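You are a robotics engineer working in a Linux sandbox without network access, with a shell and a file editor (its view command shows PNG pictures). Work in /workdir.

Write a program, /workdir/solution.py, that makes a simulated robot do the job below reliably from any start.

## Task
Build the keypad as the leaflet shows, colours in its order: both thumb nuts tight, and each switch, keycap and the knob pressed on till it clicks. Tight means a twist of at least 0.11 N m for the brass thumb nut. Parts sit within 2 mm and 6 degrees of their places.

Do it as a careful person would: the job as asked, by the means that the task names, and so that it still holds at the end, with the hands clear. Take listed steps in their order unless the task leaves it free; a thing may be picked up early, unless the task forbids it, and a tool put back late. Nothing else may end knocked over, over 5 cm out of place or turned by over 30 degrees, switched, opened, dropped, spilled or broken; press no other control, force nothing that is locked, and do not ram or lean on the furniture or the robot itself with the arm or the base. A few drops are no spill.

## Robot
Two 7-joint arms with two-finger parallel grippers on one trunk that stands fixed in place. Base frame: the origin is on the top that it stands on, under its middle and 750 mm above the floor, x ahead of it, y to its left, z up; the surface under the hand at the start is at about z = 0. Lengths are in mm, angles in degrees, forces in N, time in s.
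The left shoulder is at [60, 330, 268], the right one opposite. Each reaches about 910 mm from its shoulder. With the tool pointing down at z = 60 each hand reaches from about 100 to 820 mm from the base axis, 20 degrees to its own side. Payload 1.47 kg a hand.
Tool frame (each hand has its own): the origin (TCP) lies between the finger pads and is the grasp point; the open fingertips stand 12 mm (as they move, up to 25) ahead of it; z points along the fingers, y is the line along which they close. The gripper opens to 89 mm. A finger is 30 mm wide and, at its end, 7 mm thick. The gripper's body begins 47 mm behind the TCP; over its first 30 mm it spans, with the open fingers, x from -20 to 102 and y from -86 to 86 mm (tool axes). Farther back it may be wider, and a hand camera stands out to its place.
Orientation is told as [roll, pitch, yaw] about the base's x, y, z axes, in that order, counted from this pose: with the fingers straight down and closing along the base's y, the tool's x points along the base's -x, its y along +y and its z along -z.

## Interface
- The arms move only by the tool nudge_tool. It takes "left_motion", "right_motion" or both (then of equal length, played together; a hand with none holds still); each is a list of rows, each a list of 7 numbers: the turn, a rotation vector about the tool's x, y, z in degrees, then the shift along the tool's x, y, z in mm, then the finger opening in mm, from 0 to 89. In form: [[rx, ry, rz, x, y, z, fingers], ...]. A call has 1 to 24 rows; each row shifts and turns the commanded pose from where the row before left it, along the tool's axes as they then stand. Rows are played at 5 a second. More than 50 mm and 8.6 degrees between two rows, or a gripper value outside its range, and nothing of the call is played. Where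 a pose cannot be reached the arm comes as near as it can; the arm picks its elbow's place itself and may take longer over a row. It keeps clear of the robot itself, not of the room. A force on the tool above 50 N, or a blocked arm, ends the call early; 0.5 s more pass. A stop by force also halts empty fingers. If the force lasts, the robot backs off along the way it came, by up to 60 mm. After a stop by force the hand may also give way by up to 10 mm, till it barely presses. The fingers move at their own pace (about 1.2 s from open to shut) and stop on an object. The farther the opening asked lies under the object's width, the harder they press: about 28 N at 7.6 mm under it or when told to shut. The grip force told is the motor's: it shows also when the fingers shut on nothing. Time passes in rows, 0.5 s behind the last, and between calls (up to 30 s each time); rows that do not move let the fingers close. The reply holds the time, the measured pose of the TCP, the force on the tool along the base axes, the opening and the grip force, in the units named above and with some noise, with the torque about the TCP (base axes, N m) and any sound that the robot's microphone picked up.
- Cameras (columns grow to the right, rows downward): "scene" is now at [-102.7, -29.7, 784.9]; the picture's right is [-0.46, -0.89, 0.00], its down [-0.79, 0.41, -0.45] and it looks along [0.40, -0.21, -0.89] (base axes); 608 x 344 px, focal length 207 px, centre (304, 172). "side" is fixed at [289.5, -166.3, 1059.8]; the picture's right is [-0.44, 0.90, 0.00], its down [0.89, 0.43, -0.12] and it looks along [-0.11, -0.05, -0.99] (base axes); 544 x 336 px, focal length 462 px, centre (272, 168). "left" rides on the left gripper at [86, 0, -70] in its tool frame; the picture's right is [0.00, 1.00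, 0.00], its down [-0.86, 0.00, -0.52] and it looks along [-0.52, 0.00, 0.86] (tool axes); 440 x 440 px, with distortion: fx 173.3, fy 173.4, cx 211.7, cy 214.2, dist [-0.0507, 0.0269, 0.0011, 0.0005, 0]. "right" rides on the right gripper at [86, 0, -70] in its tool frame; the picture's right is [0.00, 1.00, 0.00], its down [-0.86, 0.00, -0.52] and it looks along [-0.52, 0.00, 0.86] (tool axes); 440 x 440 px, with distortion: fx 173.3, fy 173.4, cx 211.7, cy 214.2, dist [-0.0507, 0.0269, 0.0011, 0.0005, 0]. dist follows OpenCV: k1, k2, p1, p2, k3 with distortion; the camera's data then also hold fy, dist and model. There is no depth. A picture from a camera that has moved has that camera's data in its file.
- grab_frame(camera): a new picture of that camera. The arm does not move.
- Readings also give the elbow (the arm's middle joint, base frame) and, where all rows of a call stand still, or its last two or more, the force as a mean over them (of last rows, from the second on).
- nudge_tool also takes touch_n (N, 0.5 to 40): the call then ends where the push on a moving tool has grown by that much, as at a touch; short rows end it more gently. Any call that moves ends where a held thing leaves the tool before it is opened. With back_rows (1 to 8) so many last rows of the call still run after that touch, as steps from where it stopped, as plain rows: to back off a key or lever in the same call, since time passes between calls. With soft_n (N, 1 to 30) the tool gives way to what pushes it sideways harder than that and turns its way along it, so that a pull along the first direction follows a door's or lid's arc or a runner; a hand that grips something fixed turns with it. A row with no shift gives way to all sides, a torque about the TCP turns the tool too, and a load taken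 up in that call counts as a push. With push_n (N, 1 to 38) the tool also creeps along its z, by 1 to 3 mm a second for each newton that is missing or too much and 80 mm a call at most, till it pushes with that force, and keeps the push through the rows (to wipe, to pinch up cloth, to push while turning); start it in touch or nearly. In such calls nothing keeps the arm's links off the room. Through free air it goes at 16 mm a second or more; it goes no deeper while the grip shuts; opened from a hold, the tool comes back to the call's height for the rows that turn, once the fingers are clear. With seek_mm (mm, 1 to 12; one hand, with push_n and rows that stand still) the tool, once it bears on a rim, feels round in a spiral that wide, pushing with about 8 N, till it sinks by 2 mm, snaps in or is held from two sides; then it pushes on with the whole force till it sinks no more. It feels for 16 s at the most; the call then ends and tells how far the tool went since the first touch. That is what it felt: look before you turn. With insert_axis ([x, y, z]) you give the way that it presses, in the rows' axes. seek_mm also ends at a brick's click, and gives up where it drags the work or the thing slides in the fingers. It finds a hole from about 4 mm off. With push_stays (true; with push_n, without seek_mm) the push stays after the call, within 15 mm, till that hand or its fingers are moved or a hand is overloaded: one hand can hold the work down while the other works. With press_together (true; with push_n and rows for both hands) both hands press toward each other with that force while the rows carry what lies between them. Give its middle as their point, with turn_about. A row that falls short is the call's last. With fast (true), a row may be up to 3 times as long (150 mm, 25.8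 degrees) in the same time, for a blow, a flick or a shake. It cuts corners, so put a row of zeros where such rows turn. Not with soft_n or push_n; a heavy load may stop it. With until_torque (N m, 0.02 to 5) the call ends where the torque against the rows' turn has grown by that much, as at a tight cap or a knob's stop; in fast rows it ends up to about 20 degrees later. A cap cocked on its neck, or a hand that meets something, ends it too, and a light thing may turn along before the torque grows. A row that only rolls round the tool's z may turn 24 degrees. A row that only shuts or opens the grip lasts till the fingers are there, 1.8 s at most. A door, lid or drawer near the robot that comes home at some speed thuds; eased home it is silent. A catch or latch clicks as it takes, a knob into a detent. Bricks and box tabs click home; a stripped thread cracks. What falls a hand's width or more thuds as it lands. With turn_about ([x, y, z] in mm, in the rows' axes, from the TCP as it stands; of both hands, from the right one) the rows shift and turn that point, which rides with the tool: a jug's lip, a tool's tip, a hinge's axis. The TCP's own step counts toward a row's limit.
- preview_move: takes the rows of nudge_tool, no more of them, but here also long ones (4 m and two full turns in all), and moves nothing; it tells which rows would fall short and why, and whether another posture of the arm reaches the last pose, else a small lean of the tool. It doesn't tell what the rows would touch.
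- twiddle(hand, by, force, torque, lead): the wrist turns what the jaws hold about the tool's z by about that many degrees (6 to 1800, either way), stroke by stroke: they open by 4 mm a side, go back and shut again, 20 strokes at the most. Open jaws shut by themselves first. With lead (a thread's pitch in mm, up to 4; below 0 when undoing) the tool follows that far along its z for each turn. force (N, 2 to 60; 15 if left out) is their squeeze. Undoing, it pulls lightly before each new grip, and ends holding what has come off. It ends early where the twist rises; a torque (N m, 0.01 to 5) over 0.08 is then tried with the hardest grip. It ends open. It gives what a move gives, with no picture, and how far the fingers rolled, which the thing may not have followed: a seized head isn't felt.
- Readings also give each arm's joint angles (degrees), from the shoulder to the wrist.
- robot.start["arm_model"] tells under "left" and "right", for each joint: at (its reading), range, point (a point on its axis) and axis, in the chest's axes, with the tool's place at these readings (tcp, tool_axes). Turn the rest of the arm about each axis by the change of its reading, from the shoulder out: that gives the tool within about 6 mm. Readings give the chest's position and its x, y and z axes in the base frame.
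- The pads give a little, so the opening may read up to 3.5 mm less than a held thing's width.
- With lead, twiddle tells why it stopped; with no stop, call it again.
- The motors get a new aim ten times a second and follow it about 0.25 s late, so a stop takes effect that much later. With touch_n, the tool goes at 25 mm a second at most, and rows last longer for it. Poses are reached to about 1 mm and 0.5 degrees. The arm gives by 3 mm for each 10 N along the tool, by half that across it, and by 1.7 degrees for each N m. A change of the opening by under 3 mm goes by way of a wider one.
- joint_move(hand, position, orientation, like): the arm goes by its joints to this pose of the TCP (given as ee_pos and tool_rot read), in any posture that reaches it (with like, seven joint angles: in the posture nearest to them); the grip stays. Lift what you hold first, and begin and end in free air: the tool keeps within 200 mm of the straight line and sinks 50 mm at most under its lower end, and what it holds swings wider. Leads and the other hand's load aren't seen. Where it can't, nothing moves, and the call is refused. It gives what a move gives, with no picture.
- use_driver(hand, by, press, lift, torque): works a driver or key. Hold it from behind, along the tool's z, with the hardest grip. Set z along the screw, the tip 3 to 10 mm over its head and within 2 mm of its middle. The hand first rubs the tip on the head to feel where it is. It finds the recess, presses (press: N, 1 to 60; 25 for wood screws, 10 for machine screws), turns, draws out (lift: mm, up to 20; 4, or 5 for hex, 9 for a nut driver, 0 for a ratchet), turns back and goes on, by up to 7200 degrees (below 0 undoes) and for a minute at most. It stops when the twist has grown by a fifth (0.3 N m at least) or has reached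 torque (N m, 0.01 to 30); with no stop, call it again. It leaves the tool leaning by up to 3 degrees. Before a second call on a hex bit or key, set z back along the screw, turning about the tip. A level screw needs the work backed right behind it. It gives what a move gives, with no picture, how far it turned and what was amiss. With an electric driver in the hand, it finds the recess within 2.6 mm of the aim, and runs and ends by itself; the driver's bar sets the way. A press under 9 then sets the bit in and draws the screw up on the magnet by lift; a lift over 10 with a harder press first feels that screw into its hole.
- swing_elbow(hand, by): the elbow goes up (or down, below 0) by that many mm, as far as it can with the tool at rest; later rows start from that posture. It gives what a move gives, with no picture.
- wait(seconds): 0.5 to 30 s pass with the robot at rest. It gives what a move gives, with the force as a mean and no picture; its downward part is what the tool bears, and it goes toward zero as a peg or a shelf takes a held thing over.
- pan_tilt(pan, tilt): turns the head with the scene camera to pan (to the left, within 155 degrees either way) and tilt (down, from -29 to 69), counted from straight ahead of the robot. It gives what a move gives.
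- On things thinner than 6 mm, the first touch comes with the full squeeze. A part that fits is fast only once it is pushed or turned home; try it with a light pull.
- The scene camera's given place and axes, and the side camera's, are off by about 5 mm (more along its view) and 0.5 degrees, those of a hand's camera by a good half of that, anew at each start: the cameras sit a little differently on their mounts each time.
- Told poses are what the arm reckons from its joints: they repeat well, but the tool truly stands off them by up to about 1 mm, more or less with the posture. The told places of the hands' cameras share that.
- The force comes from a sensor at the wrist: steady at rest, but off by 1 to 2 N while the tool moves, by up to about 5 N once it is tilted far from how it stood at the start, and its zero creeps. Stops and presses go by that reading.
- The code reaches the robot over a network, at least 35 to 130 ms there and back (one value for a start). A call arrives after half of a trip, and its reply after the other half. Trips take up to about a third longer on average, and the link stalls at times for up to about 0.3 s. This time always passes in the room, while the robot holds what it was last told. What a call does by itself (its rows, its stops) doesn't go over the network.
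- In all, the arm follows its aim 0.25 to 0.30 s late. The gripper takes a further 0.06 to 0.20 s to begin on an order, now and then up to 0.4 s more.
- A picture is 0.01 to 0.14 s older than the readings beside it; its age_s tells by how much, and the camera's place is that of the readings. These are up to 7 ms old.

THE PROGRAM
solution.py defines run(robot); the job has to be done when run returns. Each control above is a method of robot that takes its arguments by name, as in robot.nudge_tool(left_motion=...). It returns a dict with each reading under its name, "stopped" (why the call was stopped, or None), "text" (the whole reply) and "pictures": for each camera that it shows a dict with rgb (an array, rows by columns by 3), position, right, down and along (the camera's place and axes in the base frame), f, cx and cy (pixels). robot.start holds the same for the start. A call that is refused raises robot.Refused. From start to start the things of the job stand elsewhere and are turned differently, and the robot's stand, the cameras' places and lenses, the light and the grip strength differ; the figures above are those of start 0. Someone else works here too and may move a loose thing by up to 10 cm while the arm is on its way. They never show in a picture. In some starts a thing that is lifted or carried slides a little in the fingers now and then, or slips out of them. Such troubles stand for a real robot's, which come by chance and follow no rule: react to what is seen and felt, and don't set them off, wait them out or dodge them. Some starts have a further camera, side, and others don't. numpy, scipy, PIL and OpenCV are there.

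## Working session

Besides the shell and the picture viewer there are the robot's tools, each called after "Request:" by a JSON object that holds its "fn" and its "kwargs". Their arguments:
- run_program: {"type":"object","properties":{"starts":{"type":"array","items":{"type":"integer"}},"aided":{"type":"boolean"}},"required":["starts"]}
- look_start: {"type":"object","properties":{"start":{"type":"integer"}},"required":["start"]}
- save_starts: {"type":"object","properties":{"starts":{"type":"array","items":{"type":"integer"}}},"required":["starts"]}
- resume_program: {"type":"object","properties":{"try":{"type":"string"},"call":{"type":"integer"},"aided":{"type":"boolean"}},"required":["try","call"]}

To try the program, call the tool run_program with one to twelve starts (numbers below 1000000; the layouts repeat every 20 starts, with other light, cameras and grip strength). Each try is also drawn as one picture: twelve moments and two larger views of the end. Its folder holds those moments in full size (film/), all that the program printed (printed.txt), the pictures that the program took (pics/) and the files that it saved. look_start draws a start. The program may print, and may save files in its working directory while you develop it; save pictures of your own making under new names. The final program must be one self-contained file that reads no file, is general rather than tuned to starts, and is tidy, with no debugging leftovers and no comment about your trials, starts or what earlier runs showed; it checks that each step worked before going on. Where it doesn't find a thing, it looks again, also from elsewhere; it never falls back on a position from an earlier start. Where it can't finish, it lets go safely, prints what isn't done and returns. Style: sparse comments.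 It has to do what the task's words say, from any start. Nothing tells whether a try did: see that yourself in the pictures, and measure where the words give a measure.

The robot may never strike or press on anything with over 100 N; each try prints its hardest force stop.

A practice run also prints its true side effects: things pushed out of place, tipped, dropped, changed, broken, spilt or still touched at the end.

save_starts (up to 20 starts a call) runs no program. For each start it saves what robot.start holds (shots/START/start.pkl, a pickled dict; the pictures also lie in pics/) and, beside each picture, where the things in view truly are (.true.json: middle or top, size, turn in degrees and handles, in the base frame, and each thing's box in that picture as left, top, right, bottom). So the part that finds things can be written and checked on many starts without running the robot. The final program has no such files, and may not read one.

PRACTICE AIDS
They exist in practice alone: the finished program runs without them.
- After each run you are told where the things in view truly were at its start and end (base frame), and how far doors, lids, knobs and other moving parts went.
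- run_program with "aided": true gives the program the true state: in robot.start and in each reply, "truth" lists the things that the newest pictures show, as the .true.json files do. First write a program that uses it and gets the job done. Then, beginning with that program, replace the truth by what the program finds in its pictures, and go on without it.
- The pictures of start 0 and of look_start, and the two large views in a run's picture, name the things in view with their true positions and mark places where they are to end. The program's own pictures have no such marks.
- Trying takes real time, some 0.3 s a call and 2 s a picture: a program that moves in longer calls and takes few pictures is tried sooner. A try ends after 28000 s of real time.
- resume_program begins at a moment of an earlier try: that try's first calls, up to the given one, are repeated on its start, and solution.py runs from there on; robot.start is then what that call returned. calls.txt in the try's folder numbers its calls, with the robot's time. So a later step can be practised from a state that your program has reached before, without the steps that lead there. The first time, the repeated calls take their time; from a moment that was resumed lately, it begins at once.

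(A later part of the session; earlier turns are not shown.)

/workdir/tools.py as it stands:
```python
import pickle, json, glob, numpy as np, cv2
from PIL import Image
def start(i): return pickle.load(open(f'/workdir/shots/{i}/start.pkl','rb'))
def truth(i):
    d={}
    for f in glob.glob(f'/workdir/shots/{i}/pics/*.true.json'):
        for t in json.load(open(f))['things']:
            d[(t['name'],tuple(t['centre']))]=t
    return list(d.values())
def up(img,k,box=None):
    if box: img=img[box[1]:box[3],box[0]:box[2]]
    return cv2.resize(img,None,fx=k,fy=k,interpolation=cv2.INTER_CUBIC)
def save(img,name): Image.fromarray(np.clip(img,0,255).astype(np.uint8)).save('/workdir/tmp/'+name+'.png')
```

View /workdir/tmp/a.png

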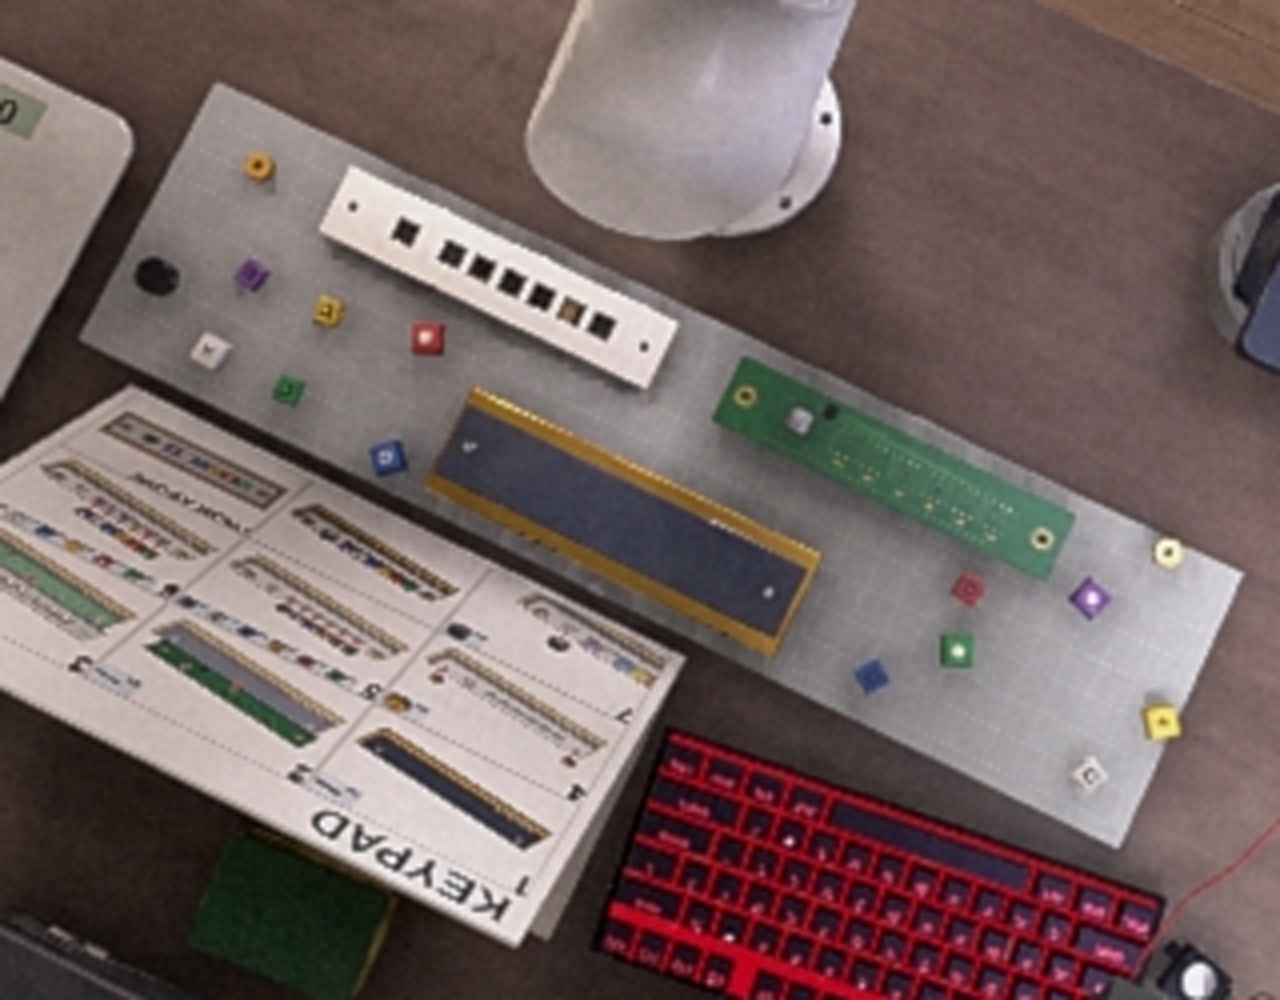

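View /workdir/tmp/b.png

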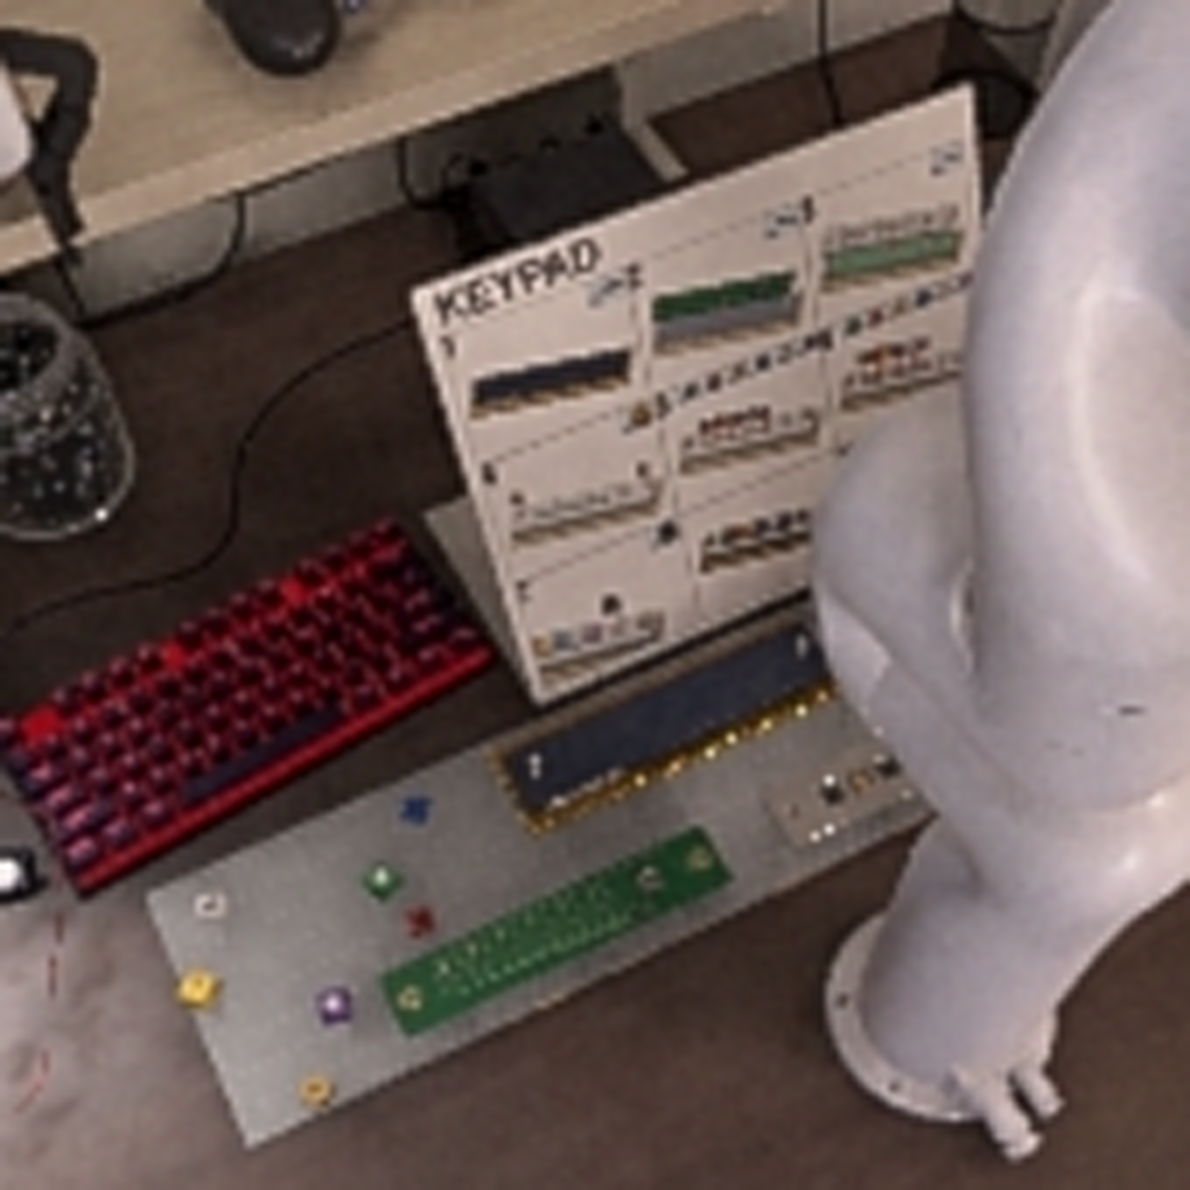

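```bash
cd /workdir; python3 -c "
from tools import *
for i in range(20):
    s=start(i)
    print(i,list(s['pictures']),s['left_ee_pos'],s['left_tool_rot'],s['right_ee_pos'],s['right_tool_rot'],s.get('head pan, tilt'),s.get('chest position'))
    print('   ',[(t['name'],t['centre'],t['yaw'],t['size']) for t in truth(i) if 'board' in t['name'] or 'plate' in t['name']], len(truth(i)))
    print('   ', [(c,p['rgb'].shape,p['f'],p['position'].tolist()) for c,p in s['pictures'].items() if c in('scene','side')], s['pictures']['left']['f'], s['pictures']['right']['f'],s['pictures']['right']['rgb'].shape)
print(start(1)['text'])
"
```

```text
0 ['scene', 'right', 'left', 'side'] [463.0, -12.7, 347.0] [0.0, 0.0, 0.0] [68.0, -730.3, 321.5] [0.0, 0.0, 0.0] [-27.5, 63.1] [0.0, -0.2, 267.9]
    [('circuit board', [199.0, -160.0, 26.0], -90.0, [210.0, 42.0, 21.0]), ('switch plate', [199.0, -410.0, 19.0], -90.0, [210.0, 42.0, 5.0])] 16
    [('scene', (344, 608, 3), 207.4, [-102.7, -29.7, 784.9]), ('side', (336, 544, 3), 461.6, [289.5, -166.3, 1059.8])] 173.3 173.3 (440, 440, 3)
1 ['scene', 'right', 'left', 'side'] [462.8, -12.3, 333.0] [0.0, 0.0, 0.0] [68.7, -730.3, 356.6] [0.0, 0.0, 0.1] None [0.1, 0.0, 267.9]
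    [('circuit board', [198.0, -146.0, 26.0], -90.0, [210.0, 42.0, 21.0]), ('switch plate', [199.0, -410.0, 19.0], -90.0, [210.0, 42.0, 5.0])] 16
    [('scene', (344, 608, 3), 442.8, [510.7, -935.0, 780.8]), ('side', (336, 544, 3), 424.1, [-120.4, 298.0, 727.0])] 173.3 173.3 (440, 440, 3)
2 ['scene', 'right', 'left', 'side'] [461.1, 41.2, 247.8] [0.0, -0.1, 0.0] [121.7, -725.5, 252.9] [0.1, 0.0, 0.0] None [0.1, 0.1, 268.1]
    [('circuit board', [168.0, 47.0, 16.0], -96.0, [210.0, 42.0, 21.0]), ('switch plate', [199.0, -310.0, 19.0], -90.0, [210.0, 42.0, 5.0])] 16
    [('scene', (344, 608, 3), 470.1, [-221.7, 238.4, 862.3]), ('side', (336, 544, 3), 461.6, [121.3, -203.8, 1119.1])] 173.3 173.3 (440, 440, 3)
3 ['scene', 'right', 'left', 'side'] [385.0, 70.8, 281.2] [0.0, 0.1, 0.2] [355.4, -297.7, 321.1] [-0.3, -0.2, -0.1] None [0.0, -0.2, 268.1]
    [('circuit board', [199.0, -60.0, 26.0], -90.0, [210.0, 42.0, 21.0]), ('switch plate', [199.0, -310.0, 19.0], -90.0, [210.0, 42.0, 5.0])] 16
    [('scene', (344, 608, 3), 408.1, [683.6, -695.9, 608.8]), ('side', (336, 544, 3), 461.6, [-88.2, -281.4, 1001.3])] 173.3 173.3 (440, 440, 3)
4 ['scene', 'right', 'left', 'side'] [388.8, -49.9, 282.9] [0.0, -0.1, -0.1] [68.7, -730.8, 336.8] [-0.1, -0.1, 0.0] None [0.1, -0.1, 268.2]
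    [('circuit board', [191.0, -36.0, 22.0], 86.0, [210.0, 42.0, 21.0]), ('switch plate', [199.0, -410.0, 19.0], -90.0, [210.0, 42.0, 5.0])] 16
    [('scene', (344, 608, 3), 422.4, [637.7, -662.0, 865.5]), ('side', (336, 544, 3), 461.6, [-147.7, -1121.4, 448.9])] 173.3 173.3 (440, 440, 3)
5 ['scene', 'right', 'left', 'side'] [524.1, -24.8, 268.2] [0.1, 0.1, 0.0] [68.8, -730.4, 313.4] [0.0, 0.0, 0.1] None [-0.1, 0.1, 268.0]
    [('circuit board', [186.0, -149.0, 26.0], 104.0, [210.0, 42.0, 21.0]), ('switch plate', [199.0, -410.0, 19.0], -90.0, [210.0, 42.0, 5.0])] 16
    [('scene', (344, 608, 3), 472.6, [-16.1, -1167.3, 392.7]), ('side', (336, 544, 3), 454.1, [444.8, -193.2, 1042.0])] 173.3 173.3 (440, 440, 3)
6 ['scene', 'right', 'left', 'side'] [462.6, -4.6, 293.7] [0.1, 0.1, 0.1] [68.2, -730.6, 331.8] [0.0, 0.0, 0.0] [-34.9, 57.0] [0.2, -0.1, 267.8]
    [('circuit board', [186.0, -232.0, 26.0], -91.0, [210.0, 42.0, 21.0]), ('switch plate', [199.0, -510.0, 19.0], -90.0, [210.0, 42.0, 5.0])] 16
    [('scene', (344, 608, 3), 216.4, [-100.9, -41.1, 792.2]), ('side', (336, 544, 3), 444.3, [273.3, -424.5, 1096.0])] 173.3 173.3 (440, 440, 3)
7 ['scene', 'right', 'left', 'side'] [462.1, -19.2, 290.6] [0.0, -0.1, 0.1] [68.3, -730.3, 333.6] [0.0, 0.0, 0.0] None [0.1, -0.0, 267.8]
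    [('circuit board', [199.0, -160.0, 26.0], -90.0, [210.0, 42.0, 21.0]), ('switch plate', [199.0, -410.0, 19.0], -90.0, [210.0, 42.0, 5.0])] 16
    [('scene', (344, 608, 3), 472.6, [708.5, -798.3, 757.4]), ('side', (336, 544, 3), 423.6, [-81.3, 287.4, 757.2])] 173.3 173.3 (440, 440, 3)
8 ['scene', 'right', 'left', 'side'] [458.7, -58.6, 251.1] [-0.1, 0.0, -0.1] [68.5, -730.2, 338.5] [0.0, 0.0, 0.0] None [0.1, -0.2, 268.0]
    [('circuit board', [194.0, -224.0, 26.0], 71.0, [210.0, 42.0, 21.0]), ('switch plate', [199.0, -510.0, 19.0], -90.0, [210.0, 42.0, 5.0])] 16
    [('scene', (344, 608, 3), 472.6, [709.5, -586.0, 871.8]), ('side', (336, 544, 3), 461.6, [-174.6, -1160.9, 373.1])] 173.3 173.3 (440, 440, 3)
9 ['scene', 'right', 'left', 'side'] [462.8, -1.2, 353.0] [0.0, 0.0, 0.0] [67.9, -730.5, 355.8] [0.1, 0.0, 0.0] None [0.0, 0.0, 268.0]
    [('circuit board', [182.0, -142.0, 26.0], -111.0, [210.0, 42.0, 21.0]), ('switch plate', [199.0, -410.0, 19.0], -90.0, [210.0, 42.0, 5.0])] 16
    [('scene', (344, 608, 3), 472.6, [562.6, -1014.0, 654.3]), ('side', (336, 544, 3), 423.4, [-159.0, 334.2, 678.5])] 173.3 173.3 (440, 440, 3)
10 ['scene', 'right', 'left', 'side'] [456.8, -72.1, 258.3] [-0.1, 0.0, 0.0] [68.4, -730.8, 356.2] [0.0, 0.0, 0.0] [-30.2, 65.5] [-0.0, 0.1, 268.0]
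    [('circuit board', [165.0, -2.0, 16.0], -109.0, [210.0, 42.0, 21.0]), ('switch plate', [199.0, -410.0, 19.0], -90.0, [210.0, 42.0, 5.0])] 16
    [('scene', (344, 608, 3), 267.0, [-106.9, -30.9, 782.2]), ('side', (336, 544, 3), 461.6, [434.2, -396.6, 1061.8])] 173.3 173.3 (440, 440, 3)
11 ['scene', 'right', 'left', 'side'] [499.3, -29.8, 295.0] [0.0, 0.0, 0.0] [68.7, -730.2, 286.5] [0.0, 0.0, 0.0] None [0.0, 0.0, 268.0]
    [('circuit board', [158.0, -170.0, 15.0], -92.0, [210.0, 42.0, 21.0]), ('switch plate', [199.0, -410.0, 19.0], -90.0, [210.0, 42.0, 5.0])] 16
    [('scene', (344, 608, 3), 446.2, [614.8, -908.5, 789.6]), ('side', (336, 544, 3), 436.2, [-251.4, 289.6, 687.7])] 173.3 173.3 (440, 440, 3)
12 ['scene', 'right', 'left', 'side'] [387.0, -59.1, 312.3] [0.0, -0.1, -0.1] [68.0, -730.5, 323.2] [-0.1, 0.0, 0.0] None [0.1, -0.0, 267.9]
    [('circuit board', [199.0, -160.0, 26.0], -90.0, [210.0, 42.0, 21.0]), ('switch plate', [199.0, -410.0, 19.0], -90.0, [210.0, 42.0, 5.0])] 16
    [('scene', (344, 608, 3), 456.6, [654.2, -835.4, 717.2]), ('side', (336, 544, 3), 400.3, [-92.4, 300.9, 717.0])] 173.3 173.3 (440, 440, 3)
13 ['scene', 'right', 'left', 'side'] [382.1, 89.7, 330.6] [0.0, -0.1, 0.0] [424.0, -288.6, 258.4] [0.0, 0.0, 0.0] None [-0.1, -0.0, 268.0]
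    [('circuit board', [199.0, -60.0, 26.0], -90.0, [210.0, 42.0, 21.0]), ('switch plate', [199.0, -310.0, 19.0], -90.0, [210.0, 42.0, 5.0])] 16
    [('scene', (344, 608, 3), 453.7, [-106.0, -205.2, 958.9]), ('side', (336, 544, 3), 439.6, [682.7, -281.4, 837.7])] 173.3 173.3 (440, 440, 3)
14 ['scene', 'right', 'left', 'side'] [463.3, -3.1, 257.8] [0.0, -0.1, 0.0] [67.5, -730.1, 273.9] [0.1, 0.0, -0.2] None [0.0, -0.0, 268.2]
    [('circuit board', [199.0, -160.0, 26.0], -90.0, [210.0, 42.0, 21.0]), ('switch plate', [199.0, -410.0, 19.0], -90.0, [210.0, 42.0, 5.0])] 16
    [('scene', (344, 608, 3), 471.7, [693.1, -903.3, 647.5]), ('side', (336, 544, 3), 461.6, [-89.0, -1157.8, 334.3])] 173.3 173.3 (440, 440, 3)
15 ['scene', 'right', 'left', 'side'] [451.6, 101.9, 270.3] [0.0, 0.0, 0.0] [353.0, -299.1, 353.8] [0.0, 0.0, 0.0] None [-0.2, -0.1, 268.1]
    [('circuit board', [317.0, 122.0, 23.0], -175.0, [210.0, 42.0, 21.0]), ('switch plate', [199.0, -310.0, 19.0], -90.0, [210.0, 42.0, 5.0])] 16
    [('scene', (344, 608, 3), 372.7, [336.0, -805.1, 716.4]), ('side', (336, 544, 3), 434.8, [-82.2, -88.8, 977.8])] 173.3 173.3 (440, 440, 3)
16 ['scene', 'right', 'left', 'side'] [462.5, 14.5, 336.3] [0.0, 0.0, 0.0] [360.8, -289.8, 352.2] [0.0, 0.0, 0.0] None [0.1, -0.3, 268.1]
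    [('circuit board', [159.0, 26.0, 15.0], 91.0, [210.0, 42.0, 21.0]), ('switch plate', [199.0, -310.0, 19.0], -90.0, [210.0, 42.0, 5.0])] 16
    [('scene', (344, 608, 3), 425.6, [311.1, -746.0, 779.2]), ('side', (336, 544, 3), 383.6, [-147.1, 294.8, 779.5])] 173.3 173.3 (440, 440, 3)
17 ['scene', 'right', 'left', 'side'] [461.6, -33.7, 226.3] [0.0, 0.0, 0.0] [68.4, -730.5, 319.5] [0.0, 0.0, 0.0] [-26.0, 63.8] [0.1, 0.1, 267.9]
    [('circuit board', [157.0, -82.0, 15.0], -90.0, [210.0, 42.0, 21.0]), ('switch plate', [199.0, -460.0, 19.0], -90.0, [210.0, 42.0, 5.0])] 16
    [('scene', (344, 608, 3), 266.1, [-102.7, -27.9, 784.0]), ('side', (336, 544, 3), 459.5, [485.9, -392.5, 1003.4])] 173.3 173.3 (440, 440, 3)
18 ['scene', 'right', 'left', 'side'] [462.8, -5.4, 355.0] [0.0, -0.1, 0.0] [68.1, -730.5, 309.2] [0.0, 0.0, 0.0] None [0.1, -0.0, 268.1]
    [('circuit board', [182.0, -103.0, 24.0], 3.0, [210.0, 42.0, 21.0]), ('switch plate', [199.0, -410.0, 19.0], -90.0, [210.0, 42.0, 5.0])] 16
    [('scene', (344, 608, 3), 472.6, [478.1, -1009.6, 753.2]), ('side', (336, 544, 3), 422.0, [-84.2, 319.1, 737.5])] 173.3 173.3 (440, 440, 3)
19 ['scene', 'right', 'left', 'side'] [455.7, -82.2, 266.6] [0.0, 0.0, 0.0] [68.0, -730.6, 319.7] [0.0, 0.0, 0.1] None [-0.1, -0.0, 268.0]
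    [('circuit board', [176.0, -73.0, 16.0], 5.0, [210.0, 42.0, 21.0]), ('switch plate', [199.0, -410.0, 19.0], -90.0, [210.0, 42.0, 5.0])] 16
    [('scene', (344, 608, 3), 472.6, [384.1, -330.0, 1062.6]), ('side', (336, 544, 3), 424.2, [-114.4, 340.6, 685.6])] 173.3 173.3 (440, 440, 3)
clock: 0.0
left_ee_pos: [462.8, -12.3, 333.0]
left_tool_rot: [0.0, 0.0, 0.0]
left_wrist_force: [0.0, 0.0, 0.0]
left_torque: [0.0, 0.0, 0.0]
left_gripper_width: 88.8
left_grip_force: 0.1
left_joint angles: [31.0, 10.2, 10.6, 87.5, -1.9, 82.5, -138.4]
left_elbow: [142.9, 269.0, 547.0]
right_ee_pos: [68.7, -730.3, 356.6]
right_tool_rot: [0.0, 0.0, 0.1]
right_wrist_force: [0.0, 0.0, 0.0]
right_torque: [0.0, 0.0, 0.0]
right_gripper_width: 88.8
right_grip_force: 0.0
right_joint angles: [-87.0, -15.0, -1.5, 111.4, -0.4, 83.6, 91.5]
right_elbow: [57.0, -305.0, 564.8]
chest position: [0.1, 0.0, 267.9]
chest axes: [[1.0, -0.0002, 0.0], [0.0002, 1.0, 0.0], [0.0, 0.0, 1.0]]
```

```bash
cd /workdir; cat >> tools.py <<'E'
def ortho(p,x0,x1,y0,y1,z,k):
    # picture as the robot sees it: up = +x, right = -y
    xs=np.arange(x1,x0,-1/k); ys=np.arange(y1,y0,-1/k)
    P=np.stack(np.broadcast_arrays(xs[:,None],ys[None,:],z+0.),-1)
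    uv=proj(p,P)
    return cv2.remap(p['rgb'],uv[...,0].astype(np.float32),uv[...,1].astype(np.float32),cv2.INTER_CUBIC)
def proj(p,P):
    d=np.asarray(P,float)-p['position']
    zz=np.maximum(d@np.asarray(p['along']),1e-3)
    x=d@np.asarray(p['right'])/zz;y=d@np.asarray(p['down'])/zz
    if 'dist' in p:
        k1,k2,p1,p2,k3=p['dist']; r2=x*x+y*y; g=1+k1*r2+k2*r2*r2+k3*r2**3
        x,y=x*g+2*p1*x*y+p2*(r2+2*x*x),y*g+p1*(r2+2*y*y)+2*p2*x*y
    return np.stack([p['cx']+p['f']*x,p['cy']+p.get('fy',p['f'])*y],-1)
E
python3 -c "
from tools import *
for g in range(4):
  rows=[]
  for i in range(g*5,g*5+5):
    s=start(i)
    r=np.hstack([ortho(s['pictures'][c],50,480,-750,250,12,0.9) for c in ('scene','side')])
    r=np.ascontiguousarray(r); cv2.putText(r,str(i),(5,25),0,0.9,(255,255,0),2)
    rows.append(r)
  save(np.vstack(rows),f'g{g}')
"
```

```text
(no output)
```

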